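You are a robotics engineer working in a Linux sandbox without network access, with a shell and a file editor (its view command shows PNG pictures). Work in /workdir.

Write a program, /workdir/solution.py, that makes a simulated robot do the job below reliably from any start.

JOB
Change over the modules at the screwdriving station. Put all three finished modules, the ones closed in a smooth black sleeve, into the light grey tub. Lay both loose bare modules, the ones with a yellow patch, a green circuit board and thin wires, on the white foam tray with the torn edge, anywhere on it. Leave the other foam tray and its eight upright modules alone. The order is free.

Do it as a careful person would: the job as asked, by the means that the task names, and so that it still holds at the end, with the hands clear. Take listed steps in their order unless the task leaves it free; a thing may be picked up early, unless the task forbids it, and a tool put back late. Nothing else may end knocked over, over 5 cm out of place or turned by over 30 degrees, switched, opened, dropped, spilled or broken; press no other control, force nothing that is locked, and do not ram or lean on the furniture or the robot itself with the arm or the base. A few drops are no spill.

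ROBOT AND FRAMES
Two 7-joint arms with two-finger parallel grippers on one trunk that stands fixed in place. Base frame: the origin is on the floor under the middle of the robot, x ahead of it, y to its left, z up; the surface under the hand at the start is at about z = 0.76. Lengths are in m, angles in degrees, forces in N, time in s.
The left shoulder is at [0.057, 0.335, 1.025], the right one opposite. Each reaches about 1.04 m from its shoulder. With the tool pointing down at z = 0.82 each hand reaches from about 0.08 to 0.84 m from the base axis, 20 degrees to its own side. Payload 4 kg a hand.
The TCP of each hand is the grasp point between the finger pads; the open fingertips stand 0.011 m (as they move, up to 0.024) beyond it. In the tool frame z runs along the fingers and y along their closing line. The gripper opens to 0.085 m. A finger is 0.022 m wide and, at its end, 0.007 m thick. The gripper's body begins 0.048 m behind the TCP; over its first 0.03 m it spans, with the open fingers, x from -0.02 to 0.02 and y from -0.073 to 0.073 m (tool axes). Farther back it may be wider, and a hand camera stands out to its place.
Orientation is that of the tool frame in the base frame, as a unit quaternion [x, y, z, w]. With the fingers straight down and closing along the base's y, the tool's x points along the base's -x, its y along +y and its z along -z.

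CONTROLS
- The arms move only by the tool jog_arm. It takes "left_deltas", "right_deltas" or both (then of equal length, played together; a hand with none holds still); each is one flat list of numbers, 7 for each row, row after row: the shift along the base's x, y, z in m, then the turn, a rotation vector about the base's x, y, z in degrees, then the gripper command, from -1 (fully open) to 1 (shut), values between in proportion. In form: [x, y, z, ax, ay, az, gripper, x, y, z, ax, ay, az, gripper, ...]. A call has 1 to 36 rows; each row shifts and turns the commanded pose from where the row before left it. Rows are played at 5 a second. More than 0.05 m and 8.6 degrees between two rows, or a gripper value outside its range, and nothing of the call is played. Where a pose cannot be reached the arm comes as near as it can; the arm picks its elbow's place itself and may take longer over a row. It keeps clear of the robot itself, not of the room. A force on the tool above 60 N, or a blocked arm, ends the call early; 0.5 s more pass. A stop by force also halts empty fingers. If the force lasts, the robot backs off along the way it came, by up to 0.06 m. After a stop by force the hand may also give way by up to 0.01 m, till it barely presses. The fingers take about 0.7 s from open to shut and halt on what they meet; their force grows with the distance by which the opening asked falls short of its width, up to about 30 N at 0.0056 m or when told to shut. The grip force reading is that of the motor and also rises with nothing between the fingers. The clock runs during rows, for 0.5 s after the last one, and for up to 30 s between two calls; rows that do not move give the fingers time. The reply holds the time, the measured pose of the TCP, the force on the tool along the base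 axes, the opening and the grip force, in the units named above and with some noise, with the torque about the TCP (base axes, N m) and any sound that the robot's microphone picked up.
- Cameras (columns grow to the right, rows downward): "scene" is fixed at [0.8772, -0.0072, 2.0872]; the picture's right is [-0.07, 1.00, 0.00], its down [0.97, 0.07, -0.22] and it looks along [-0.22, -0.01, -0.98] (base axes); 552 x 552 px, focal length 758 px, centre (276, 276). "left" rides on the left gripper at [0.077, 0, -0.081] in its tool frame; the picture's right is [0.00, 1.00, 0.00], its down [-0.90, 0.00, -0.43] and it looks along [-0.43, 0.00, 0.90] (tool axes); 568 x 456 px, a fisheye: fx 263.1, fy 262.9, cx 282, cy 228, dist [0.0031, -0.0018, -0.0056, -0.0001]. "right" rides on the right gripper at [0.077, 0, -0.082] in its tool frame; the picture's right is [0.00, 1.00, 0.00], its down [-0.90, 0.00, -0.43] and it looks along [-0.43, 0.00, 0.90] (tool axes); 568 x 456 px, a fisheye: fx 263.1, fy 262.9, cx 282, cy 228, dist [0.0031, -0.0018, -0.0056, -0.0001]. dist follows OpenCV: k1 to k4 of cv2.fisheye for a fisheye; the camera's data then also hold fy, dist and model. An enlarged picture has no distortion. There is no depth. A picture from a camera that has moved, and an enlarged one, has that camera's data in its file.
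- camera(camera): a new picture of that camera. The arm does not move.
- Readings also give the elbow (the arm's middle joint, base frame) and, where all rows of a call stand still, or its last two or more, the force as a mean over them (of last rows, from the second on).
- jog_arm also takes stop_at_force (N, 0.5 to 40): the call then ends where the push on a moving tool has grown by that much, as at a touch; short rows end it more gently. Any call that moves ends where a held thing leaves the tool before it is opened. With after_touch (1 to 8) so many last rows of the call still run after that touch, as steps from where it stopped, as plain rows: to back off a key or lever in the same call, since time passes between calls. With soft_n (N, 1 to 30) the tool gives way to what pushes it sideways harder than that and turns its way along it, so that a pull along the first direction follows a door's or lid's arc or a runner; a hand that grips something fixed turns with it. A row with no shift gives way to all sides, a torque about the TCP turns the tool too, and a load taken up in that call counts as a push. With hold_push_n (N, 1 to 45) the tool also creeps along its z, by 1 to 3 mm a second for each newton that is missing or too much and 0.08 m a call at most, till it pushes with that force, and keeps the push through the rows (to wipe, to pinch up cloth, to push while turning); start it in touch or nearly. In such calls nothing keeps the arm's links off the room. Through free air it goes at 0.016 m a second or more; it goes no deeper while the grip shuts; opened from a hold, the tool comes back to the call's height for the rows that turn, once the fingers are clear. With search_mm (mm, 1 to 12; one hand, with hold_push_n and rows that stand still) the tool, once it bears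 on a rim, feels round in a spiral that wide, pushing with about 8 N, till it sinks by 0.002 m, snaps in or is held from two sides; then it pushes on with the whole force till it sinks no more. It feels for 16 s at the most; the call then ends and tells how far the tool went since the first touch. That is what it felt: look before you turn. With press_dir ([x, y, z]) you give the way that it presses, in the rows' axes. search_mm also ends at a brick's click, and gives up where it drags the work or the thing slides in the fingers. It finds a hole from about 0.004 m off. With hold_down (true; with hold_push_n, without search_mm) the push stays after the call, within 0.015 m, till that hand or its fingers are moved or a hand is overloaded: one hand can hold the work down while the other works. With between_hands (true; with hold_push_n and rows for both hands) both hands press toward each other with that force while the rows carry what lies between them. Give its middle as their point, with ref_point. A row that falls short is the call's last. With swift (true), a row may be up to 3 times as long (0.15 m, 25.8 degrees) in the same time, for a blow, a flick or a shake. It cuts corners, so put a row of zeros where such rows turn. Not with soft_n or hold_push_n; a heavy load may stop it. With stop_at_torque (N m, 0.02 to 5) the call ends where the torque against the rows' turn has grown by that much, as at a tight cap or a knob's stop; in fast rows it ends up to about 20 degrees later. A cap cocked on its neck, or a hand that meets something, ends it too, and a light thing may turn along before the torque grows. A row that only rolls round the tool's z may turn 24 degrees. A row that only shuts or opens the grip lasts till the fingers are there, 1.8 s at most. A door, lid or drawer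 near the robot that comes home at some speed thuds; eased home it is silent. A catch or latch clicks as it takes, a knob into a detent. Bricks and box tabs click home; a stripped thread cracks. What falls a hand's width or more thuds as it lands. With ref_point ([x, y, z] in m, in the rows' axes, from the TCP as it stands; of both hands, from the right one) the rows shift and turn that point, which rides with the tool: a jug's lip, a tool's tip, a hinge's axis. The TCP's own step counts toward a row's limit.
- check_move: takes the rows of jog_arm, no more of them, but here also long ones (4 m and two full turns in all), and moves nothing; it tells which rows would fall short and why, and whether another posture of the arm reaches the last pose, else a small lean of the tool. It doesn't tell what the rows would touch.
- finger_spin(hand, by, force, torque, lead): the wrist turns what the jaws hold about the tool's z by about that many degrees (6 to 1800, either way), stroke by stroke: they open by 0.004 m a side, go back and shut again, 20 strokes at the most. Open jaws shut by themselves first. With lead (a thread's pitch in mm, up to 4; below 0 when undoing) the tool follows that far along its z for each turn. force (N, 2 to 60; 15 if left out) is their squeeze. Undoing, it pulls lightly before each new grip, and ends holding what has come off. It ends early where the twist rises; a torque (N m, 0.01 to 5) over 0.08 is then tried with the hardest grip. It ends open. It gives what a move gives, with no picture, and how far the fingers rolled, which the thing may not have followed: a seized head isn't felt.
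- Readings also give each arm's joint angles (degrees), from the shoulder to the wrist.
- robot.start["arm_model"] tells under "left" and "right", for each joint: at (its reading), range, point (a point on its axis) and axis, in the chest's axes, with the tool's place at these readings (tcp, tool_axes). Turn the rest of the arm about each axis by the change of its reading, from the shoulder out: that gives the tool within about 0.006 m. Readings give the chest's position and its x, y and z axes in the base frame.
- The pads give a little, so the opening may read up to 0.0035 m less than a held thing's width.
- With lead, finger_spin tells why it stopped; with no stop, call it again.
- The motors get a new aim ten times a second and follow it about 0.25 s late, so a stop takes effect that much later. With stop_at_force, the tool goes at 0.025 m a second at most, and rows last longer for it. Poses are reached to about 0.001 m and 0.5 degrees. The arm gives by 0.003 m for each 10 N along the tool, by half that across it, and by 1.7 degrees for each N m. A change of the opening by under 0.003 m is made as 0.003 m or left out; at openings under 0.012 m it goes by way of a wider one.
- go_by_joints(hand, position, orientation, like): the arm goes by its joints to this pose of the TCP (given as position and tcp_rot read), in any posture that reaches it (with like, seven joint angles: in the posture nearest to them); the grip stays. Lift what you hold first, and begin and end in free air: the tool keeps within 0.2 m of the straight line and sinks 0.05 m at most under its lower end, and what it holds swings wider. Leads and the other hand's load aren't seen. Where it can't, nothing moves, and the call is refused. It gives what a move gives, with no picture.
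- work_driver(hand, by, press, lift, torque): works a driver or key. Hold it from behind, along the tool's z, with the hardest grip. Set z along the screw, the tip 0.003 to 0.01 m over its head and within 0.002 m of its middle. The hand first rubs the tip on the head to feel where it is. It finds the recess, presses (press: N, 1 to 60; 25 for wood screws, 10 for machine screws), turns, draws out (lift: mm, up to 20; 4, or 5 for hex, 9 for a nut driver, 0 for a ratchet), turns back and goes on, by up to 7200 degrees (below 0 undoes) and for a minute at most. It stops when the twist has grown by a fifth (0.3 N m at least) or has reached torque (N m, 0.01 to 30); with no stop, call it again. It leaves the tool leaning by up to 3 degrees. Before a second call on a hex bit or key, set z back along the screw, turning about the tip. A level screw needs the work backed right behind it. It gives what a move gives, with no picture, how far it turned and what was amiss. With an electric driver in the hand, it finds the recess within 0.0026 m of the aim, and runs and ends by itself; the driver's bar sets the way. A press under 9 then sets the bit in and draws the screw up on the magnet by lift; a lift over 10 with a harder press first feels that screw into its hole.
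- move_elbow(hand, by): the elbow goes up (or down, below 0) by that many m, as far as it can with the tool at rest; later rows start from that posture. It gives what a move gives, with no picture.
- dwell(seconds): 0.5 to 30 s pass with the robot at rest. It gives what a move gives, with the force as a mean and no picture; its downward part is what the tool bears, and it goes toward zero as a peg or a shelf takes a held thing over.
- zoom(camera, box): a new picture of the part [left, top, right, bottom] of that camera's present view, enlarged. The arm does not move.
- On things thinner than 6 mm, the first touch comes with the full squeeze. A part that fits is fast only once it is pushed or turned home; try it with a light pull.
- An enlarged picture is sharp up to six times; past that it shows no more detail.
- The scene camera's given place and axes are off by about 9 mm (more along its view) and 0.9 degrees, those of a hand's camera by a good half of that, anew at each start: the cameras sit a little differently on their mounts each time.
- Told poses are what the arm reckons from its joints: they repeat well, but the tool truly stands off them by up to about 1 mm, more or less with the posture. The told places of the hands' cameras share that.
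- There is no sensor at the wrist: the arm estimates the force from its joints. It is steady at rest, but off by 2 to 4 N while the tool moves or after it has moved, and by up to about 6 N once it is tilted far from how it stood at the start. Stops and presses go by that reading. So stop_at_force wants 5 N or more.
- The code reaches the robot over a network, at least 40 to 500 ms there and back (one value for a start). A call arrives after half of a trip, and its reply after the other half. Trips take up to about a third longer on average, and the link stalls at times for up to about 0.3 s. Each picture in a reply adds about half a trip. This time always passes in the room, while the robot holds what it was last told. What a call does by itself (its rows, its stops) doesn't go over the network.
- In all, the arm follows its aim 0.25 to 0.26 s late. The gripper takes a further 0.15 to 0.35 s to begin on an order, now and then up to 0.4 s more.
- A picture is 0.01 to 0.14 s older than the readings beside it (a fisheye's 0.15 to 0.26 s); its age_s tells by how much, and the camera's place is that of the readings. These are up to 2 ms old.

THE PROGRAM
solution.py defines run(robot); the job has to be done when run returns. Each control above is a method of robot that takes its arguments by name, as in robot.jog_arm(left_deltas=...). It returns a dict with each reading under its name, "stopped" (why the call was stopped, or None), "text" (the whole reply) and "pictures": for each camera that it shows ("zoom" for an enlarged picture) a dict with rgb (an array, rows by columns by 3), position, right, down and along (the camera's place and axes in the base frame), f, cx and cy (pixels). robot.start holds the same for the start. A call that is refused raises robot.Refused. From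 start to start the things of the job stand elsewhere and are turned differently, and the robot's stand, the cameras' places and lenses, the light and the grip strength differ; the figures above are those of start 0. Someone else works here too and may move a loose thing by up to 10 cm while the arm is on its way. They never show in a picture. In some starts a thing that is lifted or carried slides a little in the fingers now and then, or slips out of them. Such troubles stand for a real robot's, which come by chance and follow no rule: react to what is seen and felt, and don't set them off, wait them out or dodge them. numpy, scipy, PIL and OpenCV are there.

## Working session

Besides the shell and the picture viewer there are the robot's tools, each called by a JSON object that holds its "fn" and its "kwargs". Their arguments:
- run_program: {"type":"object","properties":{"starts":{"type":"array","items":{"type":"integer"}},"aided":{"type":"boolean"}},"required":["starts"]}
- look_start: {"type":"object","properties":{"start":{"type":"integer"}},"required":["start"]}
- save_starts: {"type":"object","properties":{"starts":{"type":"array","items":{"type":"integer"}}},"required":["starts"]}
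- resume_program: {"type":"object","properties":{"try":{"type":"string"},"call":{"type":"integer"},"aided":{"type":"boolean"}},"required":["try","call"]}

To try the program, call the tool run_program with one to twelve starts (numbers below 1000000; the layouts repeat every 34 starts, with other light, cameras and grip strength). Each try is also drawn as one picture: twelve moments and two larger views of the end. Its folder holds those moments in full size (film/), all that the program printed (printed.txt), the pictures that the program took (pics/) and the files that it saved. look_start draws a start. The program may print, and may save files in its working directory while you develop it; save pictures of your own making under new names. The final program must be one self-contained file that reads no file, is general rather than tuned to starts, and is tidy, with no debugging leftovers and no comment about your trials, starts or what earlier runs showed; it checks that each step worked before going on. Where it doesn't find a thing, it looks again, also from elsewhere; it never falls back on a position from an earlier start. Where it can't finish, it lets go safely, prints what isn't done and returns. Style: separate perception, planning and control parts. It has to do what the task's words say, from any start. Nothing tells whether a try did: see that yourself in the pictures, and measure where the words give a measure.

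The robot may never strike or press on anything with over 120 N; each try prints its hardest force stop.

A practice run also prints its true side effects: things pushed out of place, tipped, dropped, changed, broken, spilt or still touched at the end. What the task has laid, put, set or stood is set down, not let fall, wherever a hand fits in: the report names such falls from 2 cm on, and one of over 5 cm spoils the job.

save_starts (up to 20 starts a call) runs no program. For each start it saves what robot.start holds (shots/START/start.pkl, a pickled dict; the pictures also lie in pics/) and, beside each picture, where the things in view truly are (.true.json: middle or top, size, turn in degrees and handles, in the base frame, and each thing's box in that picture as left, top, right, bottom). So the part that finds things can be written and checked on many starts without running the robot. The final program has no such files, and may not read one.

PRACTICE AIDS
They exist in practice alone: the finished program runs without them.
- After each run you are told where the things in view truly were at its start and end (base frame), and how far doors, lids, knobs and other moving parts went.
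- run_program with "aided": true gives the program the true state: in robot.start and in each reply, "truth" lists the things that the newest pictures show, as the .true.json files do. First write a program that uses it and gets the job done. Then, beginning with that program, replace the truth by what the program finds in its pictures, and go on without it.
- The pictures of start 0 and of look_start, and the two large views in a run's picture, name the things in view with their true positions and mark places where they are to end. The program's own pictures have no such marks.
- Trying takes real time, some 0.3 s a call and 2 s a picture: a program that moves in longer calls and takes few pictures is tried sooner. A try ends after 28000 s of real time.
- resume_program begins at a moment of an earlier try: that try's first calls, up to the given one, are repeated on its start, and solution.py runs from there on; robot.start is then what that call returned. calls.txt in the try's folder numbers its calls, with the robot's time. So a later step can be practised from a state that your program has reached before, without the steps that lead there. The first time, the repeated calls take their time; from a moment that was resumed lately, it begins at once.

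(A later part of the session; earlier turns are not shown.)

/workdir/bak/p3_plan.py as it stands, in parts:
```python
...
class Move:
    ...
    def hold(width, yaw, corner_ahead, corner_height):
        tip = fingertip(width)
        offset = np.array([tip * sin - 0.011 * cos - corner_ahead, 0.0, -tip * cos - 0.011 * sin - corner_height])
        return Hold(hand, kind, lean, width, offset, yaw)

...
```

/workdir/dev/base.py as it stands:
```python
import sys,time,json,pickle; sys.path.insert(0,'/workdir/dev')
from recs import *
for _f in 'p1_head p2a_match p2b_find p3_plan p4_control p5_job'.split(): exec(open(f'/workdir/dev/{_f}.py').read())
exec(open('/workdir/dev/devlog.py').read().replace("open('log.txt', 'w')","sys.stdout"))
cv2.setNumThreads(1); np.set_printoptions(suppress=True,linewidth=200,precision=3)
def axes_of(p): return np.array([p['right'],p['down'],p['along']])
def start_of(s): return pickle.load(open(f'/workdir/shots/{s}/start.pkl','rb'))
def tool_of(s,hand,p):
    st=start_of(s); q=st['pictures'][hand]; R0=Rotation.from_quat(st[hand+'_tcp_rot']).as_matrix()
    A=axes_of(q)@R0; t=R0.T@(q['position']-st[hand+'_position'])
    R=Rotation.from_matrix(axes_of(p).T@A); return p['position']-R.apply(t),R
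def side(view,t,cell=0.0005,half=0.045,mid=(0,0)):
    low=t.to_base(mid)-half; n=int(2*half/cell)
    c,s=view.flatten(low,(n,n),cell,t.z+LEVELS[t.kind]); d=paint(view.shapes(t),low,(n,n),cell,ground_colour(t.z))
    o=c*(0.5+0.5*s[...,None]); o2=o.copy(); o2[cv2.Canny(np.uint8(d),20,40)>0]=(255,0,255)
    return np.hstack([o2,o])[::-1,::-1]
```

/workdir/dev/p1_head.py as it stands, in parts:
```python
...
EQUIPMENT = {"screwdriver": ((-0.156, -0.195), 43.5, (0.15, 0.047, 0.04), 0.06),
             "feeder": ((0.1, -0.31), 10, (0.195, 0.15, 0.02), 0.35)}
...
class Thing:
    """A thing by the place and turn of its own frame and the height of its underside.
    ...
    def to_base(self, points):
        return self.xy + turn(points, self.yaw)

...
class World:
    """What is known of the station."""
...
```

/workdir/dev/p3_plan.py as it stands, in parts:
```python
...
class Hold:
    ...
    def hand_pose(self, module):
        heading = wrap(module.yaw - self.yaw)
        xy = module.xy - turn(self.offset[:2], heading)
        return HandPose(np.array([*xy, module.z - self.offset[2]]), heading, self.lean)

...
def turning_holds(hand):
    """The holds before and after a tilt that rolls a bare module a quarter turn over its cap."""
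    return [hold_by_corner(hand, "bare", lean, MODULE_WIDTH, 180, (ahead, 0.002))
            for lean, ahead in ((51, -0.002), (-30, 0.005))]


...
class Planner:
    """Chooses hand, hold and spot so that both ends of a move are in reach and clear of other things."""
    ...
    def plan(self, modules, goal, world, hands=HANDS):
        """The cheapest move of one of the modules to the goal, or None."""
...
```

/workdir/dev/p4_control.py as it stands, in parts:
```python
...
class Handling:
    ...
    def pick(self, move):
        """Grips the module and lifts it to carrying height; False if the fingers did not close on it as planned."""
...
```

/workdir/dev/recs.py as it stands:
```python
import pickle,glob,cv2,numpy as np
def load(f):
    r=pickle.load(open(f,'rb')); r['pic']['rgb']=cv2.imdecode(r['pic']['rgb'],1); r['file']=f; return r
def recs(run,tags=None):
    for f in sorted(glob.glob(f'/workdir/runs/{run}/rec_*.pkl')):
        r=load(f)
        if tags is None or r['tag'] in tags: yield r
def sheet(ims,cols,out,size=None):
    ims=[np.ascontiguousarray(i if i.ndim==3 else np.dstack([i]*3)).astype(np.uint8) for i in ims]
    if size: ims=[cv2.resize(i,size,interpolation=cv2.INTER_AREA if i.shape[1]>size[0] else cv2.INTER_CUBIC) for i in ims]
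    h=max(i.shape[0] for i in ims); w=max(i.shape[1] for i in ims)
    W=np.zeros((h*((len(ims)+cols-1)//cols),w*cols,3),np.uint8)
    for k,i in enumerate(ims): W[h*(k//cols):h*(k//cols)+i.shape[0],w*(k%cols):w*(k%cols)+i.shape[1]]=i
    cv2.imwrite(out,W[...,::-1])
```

```bash
cd /workdir && cat dev/p2a_match.py dev/p2b_find.py
```

```text
# ----------------------------------------------------------------------------------------------
# Perception: things are drawn as the camera would see them, and the drawing is compared with the picture
# ----------------------------------------------------------------------------------------------

WHITE, GREY, DARK, BLACK = ((shade,) * 3 for shade in (220, 140, 72, 42))
GREEN, YELLOW, RED, OLIVE = (55, 115, 80), (235, 230, 160), (170, 70, 55), (45, 75, 40)
# Rows: brightness, greenness and warmth, from logarithmic R, G and B.
OPPONENTS = np.float32([[1 / 3, 1 / 3, 1 / 3], [-1.0, 2.0, -1.0], [0.7, 0.0, -0.7]])


def rounded(half_a, half_b, radius):
    """Points on a rounded rectangle about the origin."""
    angles = np.radians([90 * quarter + 22.5 * k for quarter in range(4) for k in range(5)])
    signs = np.repeat([(1, 1), (-1, 1), (-1, -1), (1, -1)], 5, axis=0)
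    return signs * (half_a - radius, half_b - radius) + radius * np.stack([np.cos(angles), np.sin(angles)], axis=1)


def block(x, y, z):
    return np.array(list(product(x, y, z)), float)


def barrel(x, half_width, half_height):
    """A length of module: an oval section along x."""
    return np.array([(end, y, 8.8 + z) for end in x for y, z in rounded(half_width, half_height, half_height)])


def plate(outline, z, middle=(0, 0)):
    return np.array([(*point, z) for point in rounded(*outline) + middle])


def wire(points):
    thickness = block(*[(-0.6, 0.6)] * 3)
    return [np.vstack([thickness + start, thickness + end]) for start, end in zip(points, points[1:])]


def cap(face):
    return [(0, WHITE, barrel((face, face + 3.6), 17.7, 8.8)), (0, BLACK, barrel((face + 3.6, face + 6.2), 17.4, 8.6))]


# Convex parts as (layer, colour, corners in mm). Later layers cover earlier ones, nearer parts farther ones.
PARTS = {
    "sleeved": [*cap(-19.4),
                (-1, RED, block((-11.5, -7.5), (16, 18.9), (7, 11))),
                (-1, WHITE, block((19, 27), (8.1, 8.9), (8.4, 9.2))),
                (0, BLACK, barrel((-13.2, 19.4), 17.0, 8.3)),
                (1, DARK, block((-13.2, 19.4), (-12, 12), (16.5, 17.1))),
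                (2, GREY, block((-12, 19.4), (-0.1, 0.1), (17.1,)))],
    "bare": [*cap(-10.5),
             *[(-1, RED, piece) for piece in wire([(35, -16, 9), (44, -12, 9), (49, -4, 9), (49, 3, 9), (43, 12, 9)])],
             (-1, OLIVE, block((-4, 41), (-17.3, -15.9), (2, 15))),
             (0, BLACK, block((-4.2, 8), (-15.5, 15.5), (1.5, 15.5))),
             (0, BLACK, block((8, 11), (12.5, 16), (3, 14))),
             (0, BLACK, block((8, 11), (-15.5, -12.5), (3, 14))),
             (1, YELLOW, block((-0.3, 6.3), (-12, 11.5), (16,))),
             (1, WHITE, block((15.5, 22.5), (-15.8, -13.3), (9, 13)))],
    "tub": [(0, GREY, np.vstack([plate((61, 44.5, 21), 0), plate((63.7, 47.3, 23), 35)])),
            (1, WHITE, plate((63.7, 47.3, 23), 35)),
            (2, GREY, plate((59, 42.7, 18.5), 35))],
    "tray": [(0, WHITE, block((-60, 67.5), (-60, 69), (0, 14))),
             *[(0, WHITE, block((-69, -60), y, (0, 14))) for y in ((57, 69), (10, 21), (-39, -27))],
             *[(1, (175,) * 3, plate((9.5, half, 9.4), 14, (-45 + 23.7 * column, y)))
               for column in range(5) for y, half in ((39.5, 19), (-8.5, 19), (-49, 11.5))]],
}
PARTS["face down"] = [(layer, colour, corners * (1, -1, 1)) for layer, colour, corners in PARTS["bare"]
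                      if colour != YELLOW]
# Height above a thing's underside at which the picture is flattened to look for it.
LEVELS = {"sleeved": 0.012, "bare": 0.014, "tub": TUB_HEIGHT, "tray": TRAY_HEIGHT}


def opponents(colours):
    return cv2.GaussianBlur(np.log(colours + np.float32(20)) @ OPPONENTS.T, (0, 0), 0.9)


def edges(colours):
    """Gradients of the opponent colours along both axes, levelled so that all clear edges count alike."""
    shades = opponents(colours)
    gradient = np.dstack([cv2.Sobel(shades, -1, *order, scale=1 / 8) for order in ((1, 0), (0, 1))])
    return gradient / np.sqrt((gradient ** 2).sum(axis=2, keepdims=True) + np.float32(0.07 ** 2))


def paint(shapes, low, size, cell, ground):
    """Convex shapes (colour, points) drawn in their order on a grid of cells that begins at `low`."""
    canvas = np.full((3 * size[0], 3 * size[1], 3), ground, np.uint8)
    for colour, points in shapes:
        pixels = np.int32(np.round(16 * (3 * (points - low) / cell + 1)))[:, ::-1]
        cv2.fillConvexPoly(canvas, cv2.convexHull(np.ascontiguousarray(pixels)), colour, cv2.LINE_8, 4)
    return np.float32(cv2.resize(canvas, (int(size[1]), int(size[0])), interpolation=cv2.INTER_AREA))


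def ground_colour(z):
    """The colour around a thing whose underside is at height z."""
    if BENCH_Z + TUB_FLOOR / 2 < z < BENCH_Z + TRAY_HEIGHT + 0.005:
        return GREY if z < BENCH_Z + TRAY_HEIGHT / 2 else WHITE
    return GREEN


def peak_offset(values, index):
    """How far the true peak lies beside the best sample, in samples."""
    if not 0 < index < len(values) - 1:
        return 0.0
    before, best, after = values[index - 1:index + 2]
    return 0.5 * (after - before) / max(2 * best - before - after, 1e-9)


class View:
    """A picture and its camera, whose given pose is corrected by a shift and a turn in its own axes."""

    def __init__(self, picture, correction):
        self.picture, self.rgb = picture, np.float32(picture["rgb"])
        self.position, self.axes = self.corrected(correction)
        rows, columns = np.indices(self.rgb.shape[:2])
        radius = np.hypot(columns - picture["cx"], rows - picture["cy"])
        self.clear = np.uint8(radius < (1.05 * picture["f"] if self.is_fisheye() else np.inf))

    def is_fisheye(self):
        return self.picture.get("model") == "fisheye"

    def corrected(self, correction):
        axes = np.array([self.picture[name] for name in ("right", "down", "along")])
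        return self.picture["position"] + correction[:3] @ axes, Rotation.from_rotvec(correction[3:]).as_matrix() @ axes

    def project(self, points):
        picture = self.picture
        x, y, z = np.moveaxis((points - self.position) @ self.axes.T, -1, 0)
        scale = 1 / np.maximum(z, 1e-3)
        if self.is_fisheye():
            radius = np.hypot(x, y) + 1e-9
            angle = np.arctan2(radius, z)
            scale = angle * np.polyval([*picture["dist"][::-1], 1], angle ** 2) / radius
        return np.stack([picture["cx"] + picture["f"] * x * scale,
                         picture["cy"] + picture.get("fy", picture["f"]) * y * scale], axis=-1)

    def hide(self, corners):
        """Leaves out of all comparisons what a convex solid covers."""
        cv2.fillConvexPoly(self.clear, cv2.convexHull(np.int32(self.project(corners))), 0)

    def brightness(self, points):
        pixels = np.moveaxis(self.project(points) - 0.5, -1, 0)
        return ndimage.map_coordinates(ndimage.gaussian_filter(self.rgb.mean(axis=2), 0.5), pixels[::-1], order=3)

    def flatten(self, low, size, cell, z):
        """The picture's colours on a level grid at height z, and which of its cells it shows."""
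        x, y = np.meshgrid(*[low[k] + cell * (np.arange(2 * size[k]) - 0.5) / 2 for k in (0, 1)], indexing="ij")
        pixels = np.float32(self.project(np.dstack([x, y, np.full_like(x, z)])) - 0.5)
        colours = cv2.remap(self.rgb, pixels, None, cv2.INTER_LINEAR, borderMode=cv2.BORDER_REPLICATE)
        shown = cv2.remap(self.clear, pixels[::2, ::2], None, cv2.INTER_NEAREST)
        return (cv2.resize(colours, None, fx=0.5, fy=0.5, interpolation=cv2.INTER_AREA),
                np.float32(cv2.erode(shown, np.ones((5, 5), np.uint8))))

    def shapes(self, thing):
        """The thing's parts as they appear on its level, in drawing order."""
        eye, level = 1000 * thing.to_own(self.position[:2])[0], thing.z + LEVELS[thing.kind]
        parts, shapes = PARTS["face down" if thing.face_down else thing.kind], []
        for _, colour, corners in sorted(parts, key=lambda part: (
                part[0], min(eye - part[2][:, 0].min(), part[2][:, 0].max() - eye))):
            rays = thing.solid(corners / 1000) - self.position
            shapes.append((colour, self.position[:2] + rays[:, :2] * (level - self.position[2]) / rays[:, 2:]))
        return shapes

    def edge_likeness(self, guess, reach, yaws, cell):
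        """How well the thing's edges fit at each turn and each shift up to `reach`: an array (turns, x, y) up to 1."""
        steps = int(np.ceil(reach / cell))
        drawings = [self.shapes(replace(guess, yaw=yaw)) for yaw in yaws]
        spans = [np.vstack([points for _, points in shapes]) for shapes in drawings]
        low = np.vstack(spans).min(axis=0) - 4 * cell
        firsts = [np.int32((span.min(axis=0) - low) / cell) - 3 for span in spans]
        counts = [np.int32(np.ptp(span, axis=0) / cell) + 9 for span in spans]
        size = np.max(np.add(firsts, counts), axis=0) + 2 * steps
        colours, shown = self.flatten(low - steps * cell, size, cell, guess.z + LEVELS[guess.kind])
        seen = edges(colours) * shown[..., None]
        layers = (seen[..., :3], seen[..., 3:], (seen ** 2).sum(axis=2), shown)
        scores = []
        for shapes, first, count in zip(drawings, firsts, counts):
            model = edges(paint(shapes, low + first * cell, count, cell, ground_colour(guess.z)))
            strength = (model ** 2).sum(axis=2)
            templates = (model[..., :3], model[..., 3:], np.float32(strength > 0.002), strength)
            window = tuple(slice(first[k], first[k] + count[k] + 2 * steps) for k in (0, 1))
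            along, across, busy, visible = [cv2.matchTemplate(layer[window], template, cv2.TM_CCORR)
                                            for layer, template in zip(layers, templates)]
            visible = np.maximum(visible, 0.7 * strength.sum())
            scores.append((along + across) / np.sqrt(np.maximum(busy, visible) * visible))
        return np.array(scores)

    def fit(self, guess, reach, turns, cell):
        """The best fitting thing near a guess; `turns` are the evenly spaced changes of its turn to try."""
        scores = self.edge_likeness(guess, reach, guess.yaw + np.asarray(turns), cell)
        k, i, j = np.unravel_index(np.argmax(scores), scores.shape)
        shift = np.array([i + peak_offset(scores[k, :, j], i), j + peak_offset(scores[k, i], j)]) - scores.shape[1] // 2
        yaw = guess.yaw + np.interp(k + peak_offset(scores.max(axis=(1, 2)), k), range(len(turns)), turns)
        return replace(guess, xy=guess.xy + cell * shift, yaw=wrap(yaw), likeness=float(scores[k, i, j]))

    def colour_likeness(self, thing):
        """How well the colours in and around the thing agree with the picture's, up to 1; None if it is hidden."""
        cell, shapes, ground = 0.001, self.shapes(thing), ground_colour(thing.z)
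        span = np.vstack([points for _, points in shapes])
        low, size = span.min(axis=0) - 6 * cell, np.int32(np.ptp(span, axis=0) / cell) + 13
        drawing = paint(shapes, low, size, cell, ground)
        colours, shown = self.flatten(low, size, cell, thing.z + LEVELS[thing.kind])
        body = (drawing != np.float32(ground)).any(axis=2)
        if shown[body].mean() < 0.7:
            return None
        area = ndimage.binary_dilation(body, iterations=3) & (shown > 0)
        seen, model = (shades[area] - shades[area].mean(axis=0) for shades in map(opponents, (colours, drawing)))
        return float(2 * (seen * model).sum() / (seen ** 2 + model ** 2).sum())


# The least likeness of tub and tray, and of a module that is expected, newly found or about to be gripped.
STATION_LIKENESS, FAINT_LIKENESS, FAIR_LIKENESS, SURE_LIKENESS = 0.51, 0.14, 0.22, 0.28


def rough_matches(view, kind, world, centre, half):
    """Rough places and turns of what looks like the kind within a square, on each surface that is there."""
    cell, step = (0.0016, 10) if kind in WANTED else (0.003, 7.5)
    yaws = np.arange(0, 180 if kind == "tub" else 360, step)
    steps = np.arange(-np.ceil(half / cell), np.ceil(half / cell) + 1) * cell
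    grid = centre + np.dstack(np.meshgrid(steps, steps, indexing="ij"))
    supports = world.support(grid)
    for z in np.unique(supports):
        scores = view.edge_likeness(Thing(kind, centre, 0.0, z), half, yaws, cell)
        best = scores.max(axis=0) * (supports == z)
        for i, j in np.argwhere((best == ndimage.maximum_filter(best, 15)) & (best > 0.4)):
            yield Thing(kind, grid[i, j], yaws[scores[:, i, j].argmax()], z, best[i, j])


def settle(view, rough):
    """A thing's exact place. Sleeved modules and the tray are nearly square, so their four turns are compared."""
    cell, step = (0.0007, 2) if rough.kind in WANTED else (0.0011, 1)
    near = view.fit(rough, 7 * cell, step * np.arange(-4, 5, 2), 1.7 * cell)
    fits = [view.fit(replace(near, yaw=near.yaw + quarter), 7 * cell, (-step, 0, step), cell)
            for quarter in ((0, 90, 180, 270) if rough.kind in ("sleeved", "tray") else (0,))]
    return max(fits, key=lambda thing: thing.likeness)


def distinct(things, spacing):
    """The things by falling likeness, without those that lie too near a likelier one."""
    kept = []
    for thing in sorted(things, key=lambda thing: -thing.likeness):
        if all(np.linalg.norm(thing.xy - other.xy) > spacing for other in kept):
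            kept.append(thing)
    return kept


def find_station(view, world, centre, half):
    """The world with tub and tray where the view shows them within a square; unseen ones stay as they were."""
    found = [settle(view, rough) for kind in ("tub", "tray")
             for rough in distinct(rough_matches(view, kind, World(), centre, half), 0.05)[:2]]
    for thing in reversed(distinct(found, 0.09)):
        if thing.likeness > STATION_LIKENESS and np.abs(thing.xy - centre).max() < half - 0.01:
            world = replace(world, **{thing.kind: thing})
    if world.tray and not world.equipment:
        world = replace(world, equipment=[Thing(kind, world.tray.to_base(middle), world.tray.yaw + yaw)
                                          for kind, (middle, yaw, _, _) in EQUIPMENT.items()])
    return world


def find_modules(view, world, centre, half):
    """The modules within a square, sought in windows small enough for one angle of view.

    A faint match counts only where the world already has such a module.
    """
    count = int(np.ceil(half / (0.3 * (view.position[2] - BENCH_Z))))
    offsets = (np.arange(count) * 2 + 1 - count) * half / count
    guesses = [(module, FAINT_LIKENESS) for module in world.modules
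               if not module.askew and np.abs(module.xy - centre).max() < half]
    for kind in WANTED:
        rough = [module for offset in product(offsets, offsets)
                 for module in rough_matches(view, kind, world, centre + offset, half / count)]
        guesses += [(replace(module, face_down=face_down), FAIR_LIKENESS) for module in distinct(rough, 0.012)[:8]
                    for face_down in ((False, True) if kind == "bare" else (False,))]
    found = []
    for guess, least_likeness in guesses:
        module = settle(view, guess)
        module.likeness *= view.colour_likeness(module) or 0.0
        if module.likeness > least_likeness:
            found.append(module)
    LOG('found', found)
    return distinct(found, MODULE_SPACING)


def likeliest(modules, held_kind=None):
    """No more modules of each kind than there can be."""
    ranked = distinct(modules, MODULE_SPACING)
    return [module for kind, count in WANTED.items()
            for module in [module for module in ranked if module.kind == kind][:count - (kind == held_kind)]]


class Backdrop:
    """The work area as first seen, without modules. A module stands out against it however it lies."""
    CELL, LEVEL = 0.002, BENCH_Z + 0.02

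    def __init__(self, view, world):
        self.size = (int(2 * WORK_HALF / self.CELL),) * 2
        self.grid = WORK_CENTRE - WORK_HALF + self.CELL * np.dstack(np.indices(self.size))
        colours, _ = view.flatten(self.grid[0, 0], self.size, self.CELL, self.LEVEL)
        emptied = cv2.inpaint(np.uint8(colours), np.uint8(self.near(world.modules, 0.008)), 3, cv2.INPAINT_TELEA)
        self.shades = opponents(np.float32(emptied))

    def near(self, things, margin):
        points = np.dstack([self.grid, np.full(self.size, BENCH_Z)])
        return np.any([np.zeros(self.size, bool), *(thing.distance(points) < margin for thing in things)], axis=0)

    def lumps(self, view, world):
        """Middle and turn of each module-sized patch that is new, is not bench green and is no known thing."""
        colours, shown = view.flatten(self.grid[0, 0], self.size, self.CELL, self.LEVEL)
        shades = opponents(colours)
        change = shades - self.shades - np.median(shades - self.shades, axis=(0, 1))
        green, in_tub = np.median(shades[..., 1]), world.in_tub(self.grid, -0.005)
        darker, yellower = change[..., 0] < np.where(in_tub, -0.55, -0.25), change[..., 2] > 0.12
        paler = (change[..., 1] < -0.3 * green) & ~in_tub & ~self.near([world.tub, world.tray], 0.005)
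        patches = darker | yellower | paler
        patches &= (shades[..., 1] < 0.5 * green) & (shown > 0) & ~self.near(world.modules + world.equipment, 0.004)
        labels, count = ndimage.label(ndimage.binary_opening(ndimage.binary_closing(patches), np.ones((5, 5))))
        for points in sorted((self.grid[labels == k + 1] for k in range(count)), key=len, reverse=True):
            if 0.0003 < len(points) * self.CELL ** 2 < 0.004:
                shortest = np.linalg.eigh(np.cov(points.T))[1][:, 0]
                yield points.mean(axis=0), np.degrees(np.arctan2(shortest[1], shortest[0]))


def strip_outline(opening):
    """Points around the light strips on the fingers' sides, with their outward normals, in the tool frame."""
    inner, outer, root, tip = opening / 2 + 0.001, opening / 2 + 0.0062, -0.0266, 0.0075
    marks = []
    for side in (-1, 1):
        marks += [(side * y, z, side * normal, 0) for z in np.linspace(root + 0.0035, tip - 0.0035, 12)
                  for y, normal in ((inner, -1), (outer, 1))]
        marks += [(side * y, z, 0, normal) for y in np.linspace(inner + 0.0015, outer - 0.0015, 4)
                  for z, normal in ((root, -1.6), (tip, 1.6))]
    marks = np.array(marks)
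    return np.insert(marks[:, :2], 0, 0.011, axis=1), np.insert(marks[:, 2:], 0, 0.0, axis=1)


def find_mount(picture, xyz, rotation):
    """A hand camera's correction (shift, turn) from the strips on its open fingers; None if they are not made out."""
    points, normals = strip_outline(MAX_OPENING)
    points, normals, facing = xyz + rotation.apply(points), rotation.apply(normals), rotation.apply((1, 0, 0))
    view = View(picture, np.zeros(6))
    shifts = block(range(-14, 15, 2), range(-14, 15, 2), range(-24, 25, 3)) / 1000
    inside, outside = view.brightness(np.array([points - 0.0015 * normals, points + 0.0015 * normals])[:, None]
                                      - (shifts @ view.axes)[:, None])
    contrast = np.tanh(4 * (inside - outside) / (inside + outside + 20)).mean(axis=1)
    mount = np.array([*shifts[contrast.argmax()], 0, 0, 0])

    def misses(mount, rays):
        position, axes = view.corrected(mount)
        rays = rays @ axes
        hits = position + rays * ((points[0] - position) @ facing / (rays @ facing))[:, None]
        return ((hits - points) * normals).sum(axis=1) / (normals ** 2).sum(axis=1)

    for reach in (0.0018, 0.0012, 0.0009, 0.0009):
        view, offsets = View(picture, mount), np.linspace(-reach, reach, 19)
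        falls = -np.diff(view.brightness(points[:, None] + offsets[:, None] * normals[:, None]), axis=1)
        weights = np.maximum(falls - 0.5 * falls.max(axis=1, keepdims=True), 1e-9)
        edge = weights @ (offsets[1:] + offsets[:-1]) / 2 / weights.sum(axis=1)
        rays = (points + edge[:, None] * normals - view.position) @ view.axes.T
        mount = least_squares(lambda mount: np.r_[misses(mount, rays) / 0.0001, mount / 0.007], mount,
                              loss="soft_l1", x_scale=0.001).x
    LOG('mount', np.round(mount[:3] * 1000, 1), np.round(np.degrees(mount[3:]), 2), contrast.max(), np.median(np.abs(misses(mount, rays))) * 1000)
    return mount if contrast.max() > 0.5 and np.median(np.abs(misses(mount, rays))) < 0.0002 else None


class Eyes:
    """Takes pictures and turns them into a World. The scene camera surveys; a hand's camera measures closely."""

    def __init__(self, robot, arms):
        self.robot, self.arms = robot, arms
        self.corrections = {camera: np.zeros(6) for camera in (*HANDS, "scene")}
        self.backdrop, self.doubts = None, []

    def doubt(self, module):
        """Notes that a module could not be taken as it was seen."""
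        self.doubts.append(module)

    def credible(self, module, world):
        """False on the equipment and at places where taking a module in this way has failed repeatedly."""
        failures = sum(np.linalg.norm(module.xy - other.xy) < 0.012 for other in self.doubts
                       if other.kind == module.kind)
        clear = all(thing.distance(np.array([*module.xy, BENCH_Z])) > 0 for thing in world.equipment)
        return clear and failures < (5 if module.askew else 2)

    def scene_view(self, centre, half):
        """An enlarged scene picture of a square on the bench."""
        whole = View(self.robot.start["pictures"]["scene"], self.corrections["scene"])
        pixels = whole.project(block((-half, half), (-half, half), (0,)) + (*centre, BENCH_Z))
        box = np.clip([pixels.min(axis=0), pixels.max(axis=0)], 0, whole.clear.shape[::-1])
        picture = self.robot.zoom(camera="scene", box=[int(edge) for edge in box.ravel()])["pictures"]["zoom"]
        return View(picture, self.corrections["scene"])

    def hand_view(self, hand):
        view = View(self.robot.camera(camera=hand)["pictures"][hand], self.corrections[hand])
        xyz, rotation = self.arms.frame(hand)
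        for box in gripper_boxes(self.arms.opening(hand))[2:]:
            view.hide(xyz + rotation.apply(block(*[(min(span) - 0.002, max(span) + 0.002) for span in box])))
        return view

    def calibrate_hand(self, hand):
        """Finds how a hand's camera truly sits; the fingers must be fully open, over the bench. True if it worked."""
        mount = find_mount(self.robot.camera(camera=hand)["pictures"][hand], *self.arms.frame(hand))
        if mount is not None:
            self.corrections[hand] = mount
        return mount is not None

    def calibrate_scene(self, world):
        """Shifts the scene camera so that it sees tub and tray where a hand's camera saw them."""
        view = self.scene_view(WORK_CENTRE, WORK_HALF)
        scene = find_station(view, World(), WORK_CENTRE, WORK_HALF)
        gaps = [near.xy - far.xy for near, far in ((world.tub, scene.tub), (world.tray, scene.tray)) if near and far]
        LOG('scene gaps', np.round(gaps, 4).tolist())
        if gaps and np.ptp(gaps, axis=0).max() < 0.015 and np.abs(gaps).max() < 0.06:
            self.corrections["scene"][:3] += view.axes[:, :2] @ np.mean(gaps, axis=0)

    def survey(self, world):
        """All that the scene camera shows of the work area. Modules that it does not make out may show as lumps."""
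        wide = self.scene_view(WORK_CENTRE, WORK_HALF)
        world, half = find_station(wide, world, WORK_CENTRE, WORK_HALF), WORK_HALF / 2
        found = [module for centre in WORK_CENTRE + block((-half, half), (-half, half), (0,))[:, :2]
                 for module in find_modules(self.scene_view(centre, half + 0.04), world, centre, half)]
        found += [module for module in world.modules if wide.colour_likeness(module) is None]
        world = replace(world, modules=likeliest([module for module in found if self.credible(module, world)]))
        self.backdrop = self.backdrop or Backdrop(wide, world)
        if world.tub and world.tray:
            lumps = sorted(self.backdrop.lumps(wide, world), key=lambda lump: world.in_tub(lump[0]))
            LOG('lumps', [(xy.round(3).tolist(), round(yaw)) for xy, yaw in lumps])
            world.modules += [Thing(kind, xy, yaw, float(world.support(xy)), askew=True)
                              for kind, (xy, yaw) in zip(world.unseen_kinds(), lumps)]
        return replace(world, modules=[module for module in world.modules if self.credible(module, world)])

    def look_around(self, hand, world, centre):
        """The world with what more a hand's camera shows in a wide square."""
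        view = self.hand_view(hand)
        world = find_station(view, world, centre, 0.27)
        found = [module for module in find_modules(view, world, centre, 0.2) if self.credible(module, world)]
        return replace(world, modules=likeliest(world.modules + found))

    def look(self, hand, world, centre, held=None):
        """The world as a hand's camera shows it in a small square, and the held module as seen (None if it is not)."""
        view, seen, half = self.hand_view(hand), None, 0.075
        if held is not None:
            seen = view.fit(held, 0.014, (-4, 0, 4), 0.0007)
            LOG('held', seen)
            seen = seen if seen.likeness > 0.35 else None
            view.hide((seen or held).solid(block((-0.023, 0.023), (-0.02, 0.02), (0, MODULE_HEIGHT))))
        world = find_station(view, world, centre, half + 0.07)
        found = [module for module in find_modules(view, world, centre, half) if self.credible(module, world)]
        kept = [module for module in world.modules
                if (module.askew or np.abs(module.xy - centre).max() > half or view.colour_likeness(module) is None)
                and all(np.linalg.norm(module.xy - other.xy) > 0.02 for other in found)]
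        flat = likeliest(found + [module for module in kept if not module.askew], held and held.kind)
        return replace(world, modules=flat + [module for module in kept if module.askew]), seen
```

```bash
cd /workdir && ls runs/019_start44 | grep -v rec_ ; grep -v '^  \[' runs/019_start44/log.txt | cut -c1-330 | head -70; head -5 runs/019_start44/calls.txt | cut -c1-300
```

```text
calls.txt
film
film.png
log.txt
pics
printed.txt
solution.py
mount [ 5.7  1.3 -5.9] [ 0.1  -0.33  0.17] 0.8752 0.0374
station tub(0.8333,0.0872,87.0,z0.760,L0.65) tray(0.8627,-0.1441,-6.5,z0.760,L0.64)
mount [ -4.4   2.2 -10.1] [-0.53 -0.56 -0.02] 0.8442 0.0319
station tub(0.8342,0.0864,87.0,z0.760,L0.68) tray(0.8631,-0.1451,-6.6,z0.760,L0.65)
scene gaps [[-0.0006, 0.0083], [-0.004, 0.0115]]
found [bare(0.5615,-0.0248,-49.5,z0.760,L0.49), bare(0.5615,-0.0249,-50.9,z0.760,L0.28)^]
found [bare(0.5456,0.1239,-34.1,z0.760,L0.41), bare(0.5474,0.1259,-37.7,z0.760,L0.23)^]
found [sleeved(0.7072,-0.0753,-16.0,z0.760,L0.70), sleeved(0.8510,-0.1733,-91.6,z0.774,L0.49), sleeved(0.9185,-0.1316,-92.2,z0.774,L0.37)]
found []
lumps []
survey [sleeved(0.7072,-0.0753,-16.0,z0.760,L0.70), sleeved(0.8510,-0.1733,-91.6,z0.774,L0.49), sleeved(0.9185,-0.1316,-92.2,z0.774,L0.37), bare(0.5615,-0.0248,-49.5,z0.760,L0.49), bare(0.5456,0.1239,-34.1,z0.760,L0.41)] tub(0.8324,0.0880,87.3,z0.760,L0.61) tray(0.8648,-0.1467,-5.9,z0.760,L0.55)
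move sleeved(0.7072,-0.0753,-16.0,z0.760,L0.70) left lean 24 heading -16 layout 0.2 t 37.3
found [sleeved(0.7082,-0.0727,-16.5,z0.760,L0.72)]
grip 0.0352 0.0354
held sleeved(0.7741,0.1168,-2.5,z0.805,L0.50)
found []
spot layout sleeved(0.8340,0.1131,-2.4,z0.764,L0.00) 0.1701 slid 0.0004
   stopped: stopped in row 17 (left hand): the force on the tool changed by as much as was asked; the commanded pose now lies on the row's line, as far along as the tool got t 87.4
touch -0.0 True
found [bare(0.5616,-0.0248,-49.6,z0.760,L0.49), bare(0.5615,-0.0248,-49.2,z0.760,L0.49), bare(0.5619,-0.0246,-51.1,z0.760,L0.28)^]
found [bare(0.5456,0.1240,-33.7,z0.760,L0.41), bare(0.5458,0.1244,-35.5,z0.760,L0.42), bare(0.5473,0.1259,-37.8,z0.760,L0.24)^]
found [sleeved(0.8511,-0.1733,-92.0,z0.774,L0.48), sleeved(0.9186,-0.1316,-91.9,z0.774,L0.38), sleeved(0.8510,-0.1733,-91.7,z0.774,L0.49), sleeved(0.9185,-0.1316,-92.3,z0.774,L0.37)]
found [sleeved(0.8351,0.1270,-5.4,z0.764,L0.55)]
lumps []
survey [sleeved(0.8351,0.1270,-5.4,z0.764,L0.55), sleeved(0.8510,-0.1733,-91.7,z0.774,L0.49), sleeved(0.9186,-0.1316,-91.9,z0.774,L0.38), bare(0.5615,-0.0248,-49.2,z0.760,L0.49), bare(0.5458,0.1244,-35.5,z0.760,L0.42)] tub(0.8318,0.0915,87.0,z0.760,L0.65) tray(0.8648,-0.1467,-5.9,z0.760,L0.55)
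move sleeved(0.9186,-0.1316,-91.9,z0.774,L0.38) right lean 45 heading -2 layout 1.9 t 105.2
found [sleeved(0.9161,-0.1305,-93.7,z0.774,L0.38)]
grip 0.0387 0.039
held sleeved(0.7922,0.0736,-93.0,z0.806,L0.53)
found [sleeved(0.8371,0.1264,-6.2,z0.764,L0.43), sleeved(0.8371,0.1264,-6.2,z0.764,L0.43)]
spot layout sleeved(0.8533,0.0702,-93.9,z0.764,L0.00) 0.4155 slid 0.0002
   stopped: stopped in row 17 (right hand): the force on the tool changed by as much as was asked; the commanded pose now lies on the row's line, as far along as the tool got t 152.9
touch 0.0005 True
found [bare(0.5615,-0.0248,-49.8,z0.760,L0.49), bare(0.5615,-0.0249,-49.3,z0.760,L0.49), bare(0.5615,-0.0249,-51.2,z0.760,L0.27)^]
found [bare(0.5459,0.1244,-35.5,z0.760,L0.42), bare(0.5460,0.1244,-35.3,z0.760,L0.42), bare(0.5473,0.1258,-37.7,z0.760,L0.23)^]
found [sleeved(0.8511,-0.1733,-91.9,z0.774,L0.48), sleeved(0.8510,-0.1733,-91.5,z0.774,L0.49)]
found [sleeved(0.8352,0.1271,-5.5,z0.764,L0.56), sleeved(0.8531,0.0697,-92.8,z0.764,L0.62), sleeved(0.8531,0.0697,-92.8,z0.764,L0.62), sleeved(0.8352,0.1271,-5.6,z0.764,L0.56), sleeved(0.8528,0.0539,90.8,z0.764,L0.29)]
lumps []
survey [sleeved(0.8531,0.0697,-92.8,z0.764,L0.62), sleeved(0.8352,0.1271,-5.5,z0.764,L0.56), sleeved(0.8510,-0.1733,-91.5,z0.774,L0.49), bare(0.5615,-0.0249,-49.3,z0.760,L0.49), bare(0.5459,0.1244,-35.5,z0.760,L0.42)] tub(0.8320,0.0912,87.0,z0.760,L0.67) tray(0.8650,-0.1467,-6.0,z0.760,L0.60)
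move sleeved(0.8510,-0.1733,-91.5,z0.774,L0.49) right lean 33 heading -2 layout 2.5 t 162.4
found [sleeved(0.8499,-0.1710,-93.0,z0.774,L0.62)]
grip 0.0387 0.039
held sleeved(0.7538,0.0716,-89.8,z0.806,L0.63)
found [sleeved(0.8543,0.0692,-93.9,z0.764,L0.57), sleeved(0.8372,0.1263,-6.4,z0.764,L0.38), sleeved(0.8544,0.0692,-93.0,z0.764,L0.57), sleeved(0.8372,0.1263,-6.4,z0.764,L0.38)]
spot layout sleeved(0.8144,0.0718,-91.0,z0.764,L0.00) 1.0254 slid 0.0
   stopped: stopped in row 17 (right hand): the force on the tool changed by as much as was asked; the commanded pose now lies on the row's line, as far along as the tool got t 211.1
touch 0.0002 True
found [bare(0.5616,-0.0249,-49.8,z0.760,L0.48), bare(0.5615,-0.0249,-49.4,z0.760,L0.49), bare(0.5620,-0.0246,-51.3,z0.760,L0.28)^]
found [bare(0.5459,0.1244,-35.8,z0.760,L0.42), bare(0.5460,0.1244,-35.5,z0.760,L0.42), bare(0.5473,0.1258,-37.5,z0.760,L0.24)^]
found []
found [sleeved(0.8530,0.0696,-93.2,z0.764,L0.60), sleeved(0.8353,0.1270,-5.7,z0.764,L0.55), sleeved(0.8144,0.0714,-89.8,z0.764,L0.66), sleeved(0.8353,0.1271,-5.8,z0.764,L0.55), sleeved(0.8144,0.0714,-89.9,z0.764,L0.66), sleeved(0.8530,0.0696,-93.1,z0.764,L0.60)]
lumps []
survey [sleeved(0.8144,0.0714,-89.9,z0.764,L0.66), sleeved(0.8530,0.0696,-93.2,z0.764,L0.60), sleeved(0.8353,0.1270,-5.7,z0.764,L0.55), bare(0.5615,-0.0249,-49.4,z0.760,L0.49), bare(0.5459,0.1244,-35.8,z0.760,L0.42)] tub(0.8320,0.0912,86.5,z0.760,L0.67) tray(0.8649,-0.1470,-6.0,z0.760,L0.62)
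move bare(0.5615,-0.0249,-49.4,z0.760,L0.49) left lean 45 heading -49 tray 0.8 t 220.6
found [bare(0.5639,-0.0218,-51.0,z0.760,L0.42)]
grip 0.0348 0.0354
held bare(0.7851,-0.1056,-6.6,z0.805,L0.56)
found []
spot tray bare(0.8436,-0.1092,-6.4,z0.774,L0.00) 0.1234 slid -0.0003
touch -0.0009 False
found []
found [bare(0.5459,0.1245,-36.0,z0.760,L0.42), bare(0.5460,0.1244,-35.4,z0.760,L0.42), bare(0.5473,0.1259,-37.9,z0.760,L0.24)^]
found [bare(0.8469,-0.1093,-7.6,z0.774,L0.35), bare(0.8469,-0.1094,-7.3,z0.774,L0.35)]
found [sleeved(0.8144,0.0714,-89.7,z0.764,L0.64), sleeved(0.8530,0.0696,-93.0,z0.764,L0.60), sleeved(0.8353,0.1271,-5.5,z0.764,L0.55), sleeved(0.8353,0.1271,-5.6,z0.764,L0.55), sleeved(0.8144,0.0714,-89.9,z0.764,L0.65), sleeved(0.8530,0.0696,-93.0,z0.764,L0.60)]
lumps []
survey [sleeved(0.8144,0.0714,-89.9,z0.764,L0.65), sleeved(0.8530,0.0696,-93.0,z0.764,L0.60), sleeved(0.8353,0.1271,-5.5,z0.764,L0.55), bare(0.5459,0.1245,-36.0,z0.760,L0.42), bare(0.8469,-0.1094,-7.3,z0.774,L0.35)] tub(0.8320,0.0911,86.5,z0.760,L0.67) tray(0.8650,-0.1467,-6.2,z0.760,L0.59)
move bare(0.5459,0.1245,-36.0,z0.760,L0.42) right lean 21 heading -36 tray 1.2 t 277.6
found [bare(0.5503,0.1271,-37.9,z0.760,L0.51)]
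grip 0.0352 0.0354
   stopped: stopped in row 6 (right hand): the held thing left the tool; the commanded pose is now the measured one t 314.3
1 7.0 s jog_arm
2 14.1 s jog_arm
3 18.6 s jog_arm
4 18.7 s camera
5 19.1 s camera
```

```bash
cd /workdir && grep -v '^  \[' runs/019_start44/log.txt | grep -v '^found\|^lumps' | sed -n '30,200p' | sed 's/sleeved([^)]*), //g' | cut -c1-260 | head -60; cat dev/summ.py | head -30; cat dev/tplan.py
```

```text
held bare(0.7851,-0.1056,-6.6,z0.805,L0.56)
spot tray bare(0.8436,-0.1092,-6.4,z0.774,L0.00) 0.1234 slid -0.0003
touch -0.0009 False
survey [bare(0.5459,0.1245,-36.0,z0.760,L0.42), bare(0.8469,-0.1094,-7.3,z0.774,L0.35)] tub(0.8320,0.0911,86.5,z0.760,L0.67) tray(0.8650,-0.1467,-6.2,z0.760,L0.59)
move bare(0.5459,0.1245,-36.0,z0.760,L0.42) right lean 21 heading -36 tray 1.2 t 277.6
grip 0.0352 0.0354
   stopped: stopped in row 6 (right hand): the held thing left the tool; the commanded pose is now the measured one t 314.3
survey [bare(0.5568,0.1690,-32.3,z0.760,L0.35)^, bare(0.8469,-0.1094,-7.2,z0.774,L0.35)] tub(0.8320,0.0911,86.5,z0.760,L0.67) tray(0.8650,-0.1467,-6.2,z0.760,L0.59)
move bare(0.5568,0.1690,-32.3,z0.760,L0.35)^ left lean 24 heading -32 turning 3.8 t 323.2
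grip 0.0352 0.0354
held bare(0.5666,0.0129,-29.1,z0.805,L0.47)
spot bench bare(0.6192,-0.0166,-30.0,z0.760,L0.00) 0.0009 slid 0.0008
   stopped: stopped in row 18 (left hand): the force on the tool changed by as much as was asked; the commanded pose now lies on the row's line, as far along as the tool got t 380.7
touch 0.0005 True
survey [bare(0.8469,-0.1094,-7.2,z0.774,L0.35), bare(0.6169,-0.0197,-29.4,z0.760,L0.34)^] tub(0.8320,0.0911,86.5,z0.760,L0.67) tray(0.8650,-0.1467,-6.2,z0.760,L0.59)
move bare(0.6169,-0.0197,-29.4,z0.760,L0.34)^ left lean 24 heading -29 turning 3.7 t 389.4
grip 0.0352 0.0354
held bare(0.5668,0.0122,-29.5,z0.806,L0.46)
spot bench bare(0.6192,-0.0167,-30.0,z0.760,L0.00) 0.0009 slid 0.0001
   stopped: stopped in row 18 (left hand): the force on the tool changed by as much as was asked; the commanded pose now lies on the row's line, as far along as the tool got t 444.8
touch 0.0008 True
survey [bare(0.8469,-0.1094,-7.2,z0.774,L0.35), bare(0.6167,-0.0196,-29.3,z0.760,L0.32)^] tub(0.8320,0.0911,86.5,z0.760,L0.67) tray(0.8650,-0.1467,-6.2,z0.760,L0.59)
move bare(0.6167,-0.0196,-29.3,z0.760,L0.32)^ left lean 24 heading -29 turning 3.7 t 453.3
grip 0.0352 0.0354
held bare(0.5668,0.0125,-28.8,z0.806,L0.47)
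spot bench bare(0.6192,-0.0167,-30.0,z0.760,L0.00) 0.0009 slid 0.0006
   stopped: stopped in row 18 (left hand): the force on the tool changed by as much as was asked; the commanded pose now lies on the row's line, as far along as the tool got t 509.3
touch 0.0003 True
survey [bare(0.8469,-0.1094,-7.2,z0.774,L0.35), bare(0.6163,-0.0211,-29.4,z0.760,L0.33)^] tub(0.8320,0.0911,86.5,z0.760,L0.67) tray(0.8650,-0.1467,-6.2,z0.760,L0.59)
move bare(0.6163,-0.0211,-29.4,z0.760,L0.33)^ left lean 24 heading -29 turning 3.7 t 517.8
grip 0.0352 0.0354
held bare(0.5662,0.0128,-29.3,z0.806,L0.48)
spot bench bare(0.6192,-0.0166,-30.0,z0.760,L0.00) 0.0009 slid -0.0003
   stopped: stopped in row 5 (left hand): the held thing left the tool; the commanded pose is now the measured one t 564.4
survey [bare(0.8469,-0.1094,-7.2,z0.774,L0.35), bare(0.6188,-0.0246,-33.4,z0.760,L0.33)^] tub(0.8320,0.0911,86.5,z0.760,L0.67) tray(0.8650,-0.1467,-6.2,z0.760,L0.59)
move bare(0.6188,-0.0246,-33.4,z0.760,L0.33)^ right lean 21 heading -33 tray 0.9 t 569.5
grip 0.0352 0.0354
held bare(0.7807,-0.1654,-4.8,z0.806,L0.25)
spot tray bare(0.8377,-0.1690,-6.8,z0.774,L0.00) 0.1333 slid 0.0
   stopped: stopped in row 15 (right hand): the force on the tool changed by as much as was asked; the commanded pose now lies on the row's line, as far along as the tool got t 616.7
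touch 0.0005 True
survey [bare(0.8469,-0.1094,-7.1,z0.774,L0.35), bare(0.8398,-0.1727,-5.7,z0.774,L0.25)^] tub(0.8320,0.0911,86.5,z0.760,L0.67) tray(0.8651,-0.1466,-6.1,z0.760,L0.58)
move bare(0.8398,-0.1727,-5.7,z0.774,L0.25)^ right lean 21 heading -6 tray 1.1 t 625.0
grip 0.0352 0.0354
held bare(0.7783,-0.1632,-5.9,z0.806,L0.27)
spot tray bare(0.8371,-0.1696,-6.7,z0.774,L0.00) 0.1233 slid 0.0
touch -0.0004 False
survey [bare(0.8468,-0.1094,-7.4,z0.774,L0.35), bare(0.8391,-0.1729,-6.6,z0.774,L0.25)^] tub(0.8320,0.0911,86.5,z0.760,L0.67) tray(0.8649,-0.1466,-6.2,z0.760,L0.57)
move bare(0.8391,-0.1729,-6.6,z0.774,L0.25)^ right lean 21 heading -7 tray 1.3 t 677.8
grip 0.0352 0.0354
held bare(0.7790,-0.1624,-5.7,z0.806,L0.26)
spot tray bare(0.8370,-0.1695,-6.7,z0.774,L0.00) 0.123 slid 0.0
   stopped: stopped in row 15 (right hand): the force on the tool changed by as much as was asked; the commanded pose now lies on the row's line, as far along as the tool got t 722.1
touch 0.0002 True
survey [bare(0.8467,-0.1094,-7.3,z0.774,L0.35), bare(0.8383,-0.1727,-6.8,z0.774,L0.23)^] tub(0.8320,0.0911,86.4,z0.760,L0.67) tray(0.8649,-0.1467,-6.2,z0.760,L0.57)
move bare(0.8383,-0.1727,-6.8,z0.774,L0.23)^ right lean -21 heading 23 righting 3.5 t 730.2
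grip 0.04 0.0354
   stopped: stopped in row 6 (right hand): the force on the tool changed by as much as was asked; the commanded pose now lies on the row's line, as far along as the tool got t 766.8
   stopped: stopped in row 2 (right hand): the force on the tool changed by as much as was asked; the commanded pose now lies on the row's line, as far along as the tool got t 767.9
survey [bare(0.6350,-0.0817,52.5,z0.760,L0.40)^, bare(0.8468,-0.1093,-7.5,z0.774,L0.35)] tub(0.8320,0.0911,86.5,z0.760,L0.67) tray(0.8648,-0.1467,-6.2,z0.760,L0.59)
import sys,re,glob
FLAGS=[a for a in sys.argv if a[0]=='-']
for d in [a for a in sys.argv[1:] if a[0]!='-']:
    print('==',d)
    out=[]
    for l in open(d+'/log.txt'):
        l=l.rstrip()
        if l.startswith('  [') or l.startswith('found') or l.startswith('station') : continue
        if l.startswith('   stopped'):
            if 'as much as was asked' in l: continue
            out.append(l[:150]); continue
        if l.startswith('lumps []') or l.startswith('mount') or l.startswith('scene gaps'): continue
        if l.startswith('survey') or l.startswith('search'):
            m=re.findall(r'(sleeved|bare|tub|tray)\([^)]*L([\d.]+)\)',l)
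            out.append(l[:2].upper()+'['+' '.join(k[0:2]+v[1:] for k,v in m if k in('sleeved','bare'))+']'); continue
        if l.startswith('move'):
            m=re.match(r'move (\w+)\(([-\d.]+),([-\d.]+),([-\d.]+)[^)]*\)[*^]? (.*)',l)
            out.append(f'\n  {m[1]} {float(m[2]):.3f},{float(m[3]):.3f},{float(m[4]):.0f} '+m[5].replace('heading ','h').replace('lean ','l')); continue
        if '-v' not in FLAGS and (l.startswith('held') or l.startswith('spot') and 'None' not in l and float(l.split()[-3])<1.5 and abs(float(l.split()[-1]))<0.003): continue
        if l.startswith('held'):
            out.append('held'+l[l.index(',L')+2:-1]); continue
        if l.startswith('spot'):
            out.append(re.sub(r'(sleeved|bare)\([^)]*\) ','',l)); continue
        if l.startswith('mount'):
            out.append('mount '+' '.join(l.split()[-2:])); continue
        out.append(l[:200])
    print(' | '.join(out))
exec(open('/workdir/dev/base.py').read())
for s in map(int,sys.argv[1:]):
    st=start_of(s); P=Planner(st); T=from_truth(json.load(open(f'/workdir/shots/{s}/pics/000_scene.true.json')))
    w=World([t for t in T if t.kind=='tub'][0],[t for t in T if t.kind=='tray'][0],[t for t in T if t.kind in WANTED])
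    w.equipment=[Thing(k,w.tray.to_base(m),w.tray.yaw+y) for k,(m,y,_,_) in EQUIPMENT.items()]
    o=[]
    for i in range(9):
        t=time.time(); m=P.next_move(w)
        if m is None: break
        g=[min(e.distance(placed(hand_points(p.lean,op),[(*p.xyz,p.heading)])).min() for e in w.equipment) for p,op in ((m.pick,m.opening),(m.hold.hand_pose(m.spot),m.hold.width))]
        o.append(f"{m.module.kind[0]}:{m.hold.hand[0]} l{m.hold.lean} h{m.pick.heading:.0f} w{m.hold.width*1e3:.0f}/{m.opening*1e3:.0f} {m.goal[:3]} c{m.cost:.1f} g{g[0]*1e3:.0f},{g[1]*1e3:.0f} {time.time()-t:.0f}s")
        sp=m.spot
        if m.goal=='layout' and len(free_tub_places(w))==3 and m.hold.width==MODULE_WIDTH:
            own=w.tub.to_own(sp.xy); sp=replace(sp,xy=w.tub.to_base((np.sign(own[0])*0.0385,own[1])))
        w=replace(w,modules=w.without(m.module).modules+[sp])
    print(s,sum(map(w.is_home,w.modules)),' | '.join(o),flush=True)
```

```bash
cd /workdir && awk '$2>320 && $2<392' runs/019_start44/calls.txt | tr '\n' ';' | cut -c1-1500; echo; cat dev/base.py; cat > /tmp/t.py <<'E'
exec(open('/workdir/dev/base.py').read())
st=start_of(10); P=Planner(st)
w=World(Thing('tub',np.array([0.832,0.0911]),86.5),Thing('tray',np.array([0.865,-0.1467]),-6.2),[])
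w.equipment=[Thing(k,w.tray.to_base(m),w.tray.yaw+y) for k,(m,y,_,_) in EQUIPMENT.items()]
for yaw in range(-180,180,30):
    m=Thing('bare',np.array([0.617,-0.02]),yaw,face_down=True); w.modules=[m]
    t=time.time(); mv=P.plan([m],'turning',w)
    if mv is None: print(yaw,None); continue
    p=mv.hold.hand_pose(mv.spot)
    print(yaw,mv.hold.hand,mv.hold.lean,mv.hold.yaw,'pick h',round(mv.pick.heading),'spot',mv.spot,'h',round(p.heading),round(mv.cost,1),[round(h.hand_pose(mv.spot).heading) for h in turning_holds(mv.hold.hand)],round(time.time()-t,1))
E
python /tmp/t.py
```

```text
114 323.2 s jog_arm;115 323.4 s zoom;116 325.4 s zoom;117 327.8 s zoom;118 330.2 s zoom;119 335.0 s zoom;120 350.4 s jog_arm;121 350.5 s camera;122 356.2 s jog_arm;123 357.2 s jog_arm;124 359.9 s jog_arm;125 362.0 s jog_arm;126 363.8 s jog_arm;127 367.5 s jog_arm;128 368.5 s jog_arm;129 370.8 s jog_arm;130 370.9 s camera;131 374.3 s jog_arm;132 375.3 s jog_arm;133 376.3 s jog_arm;134 380.7 s jog_arm;135 382.3 s jog_arm;136 384.3 s jog_arm;137 389.4 s jog_arm;138 389.5 s zoom;139 391.6 s zoom;

import sys,time,json,pickle; sys.path.insert(0,'/workdir/dev')
from recs import *
for _f in 'p1_head p2a_match p2b_find p3_plan p4_control p5_job'.split(): exec(open(f'/workdir/dev/{_f}.py').read())
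exec(open('/workdir/dev/devlog.py').read().replace("open('log.txt', 'w')","sys.stdout"))
cv2.setNumThreads(1); np.set_printoptions(suppress=True,linewidth=200,precision=3)
def axes_of(p): return np.array([p['right'],p['down'],p['along']])
def start_of(s): return pickle.load(open(f'/workdir/shots/{s}/start.pkl','rb'))
def tool_of(s,hand,p):
    st=start_of(s); q=st['pictures'][hand]; R0=Rotation.from_quat(st[hand+'_tcp_rot']).as_matrix()
    A=axes_of(q)@R0; t=R0.T@(q['position']-st[hand+'_position'])
    R=Rotation.from_matrix(axes_of(p).T@A); return p['position']-R.apply(t),R
def side(view,t,cell=0.0005,half=0.045,mid=(0,0)):
    low=t.to_base(mid)-half; n=int(2*half/cell)
    c,s=view.flatten(low,(n,n),cell,t.z+LEVELS[t.kind]); d=paint(view.shapes(t),low,(n,n),cell,ground_colour(t.z))
    o=c*(0.5+0.5*s[...,None]); o2=o.copy(); o2[cv2.Canny(np.uint8(d),20,40)>0]=(255,0,255)
    return np.hstack([o2,o])[::-1,::-1]
-180 right 24 180 pick h 0 spot bare(0.5696,-0.1285,-120.0,z0.760,L0.00) h 60 2.3 [60, 60] 4.2
-150 right 24 180 pick h 30 spot bare(0.5696,-0.1285,-120.0,z0.760,L0.00) h 60 2.2 [60, 60] 4.0
-120 right 24 180 pick h 60 spot bare(0.5696,-0.1285,-120.0,z0.760,L0.00) h 60 2.4 [60, 60] 5.9
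-90 right 24 180 pick h 90 spot bare(0.5696,-0.1285,-120.0,z0.760,L0.00) h 60 2.8 [60, 60] 4.1
-60 right 24 180 pick h 120 spot bare(0.5696,-0.1285,-120.0,z0.760,L0.00) h 60 3.5 [60, 60] 5.9
-30 left 24 0 pick h -30 spot bare(0.5874,-0.0471,60.0,z0.760,L0.00) h 60 3.7 [-120, -120] 3.9
0 right 24 0 pick h 0 spot bare(0.6496,-0.0471,120.0,z0.760,L0.00) h 120 3.6 [-60, -60] 3.9
30 right 24 0 pick h 30 spot bare(0.6496,-0.0471,120.0,z0.760,L0.00) h 120 3.4 [-60, -60] 4.0
60 right 24 0 pick h 60 spot bare(0.6496,-0.0471,120.0,z0.760,L0.00) h 120 3.6 [-60, -60] 5.9
90 left 24 180 pick h -90 spot bare(0.5778,0.1033,-150.0,z0.760,L0.00) h 30 3.3 [30, 30] 3.9
120 left 24 180 pick h -60 spot bare(0.5778,0.1033,-150.0,z0.760,L0.00) h 30 2.8 [30, 30] 5.8
150 left 24 180 pick h -30 spot bare(0.5778,0.1033,-150.0,z0.760,L0.00) h 30 2.7 [30, 30] 3.9
```

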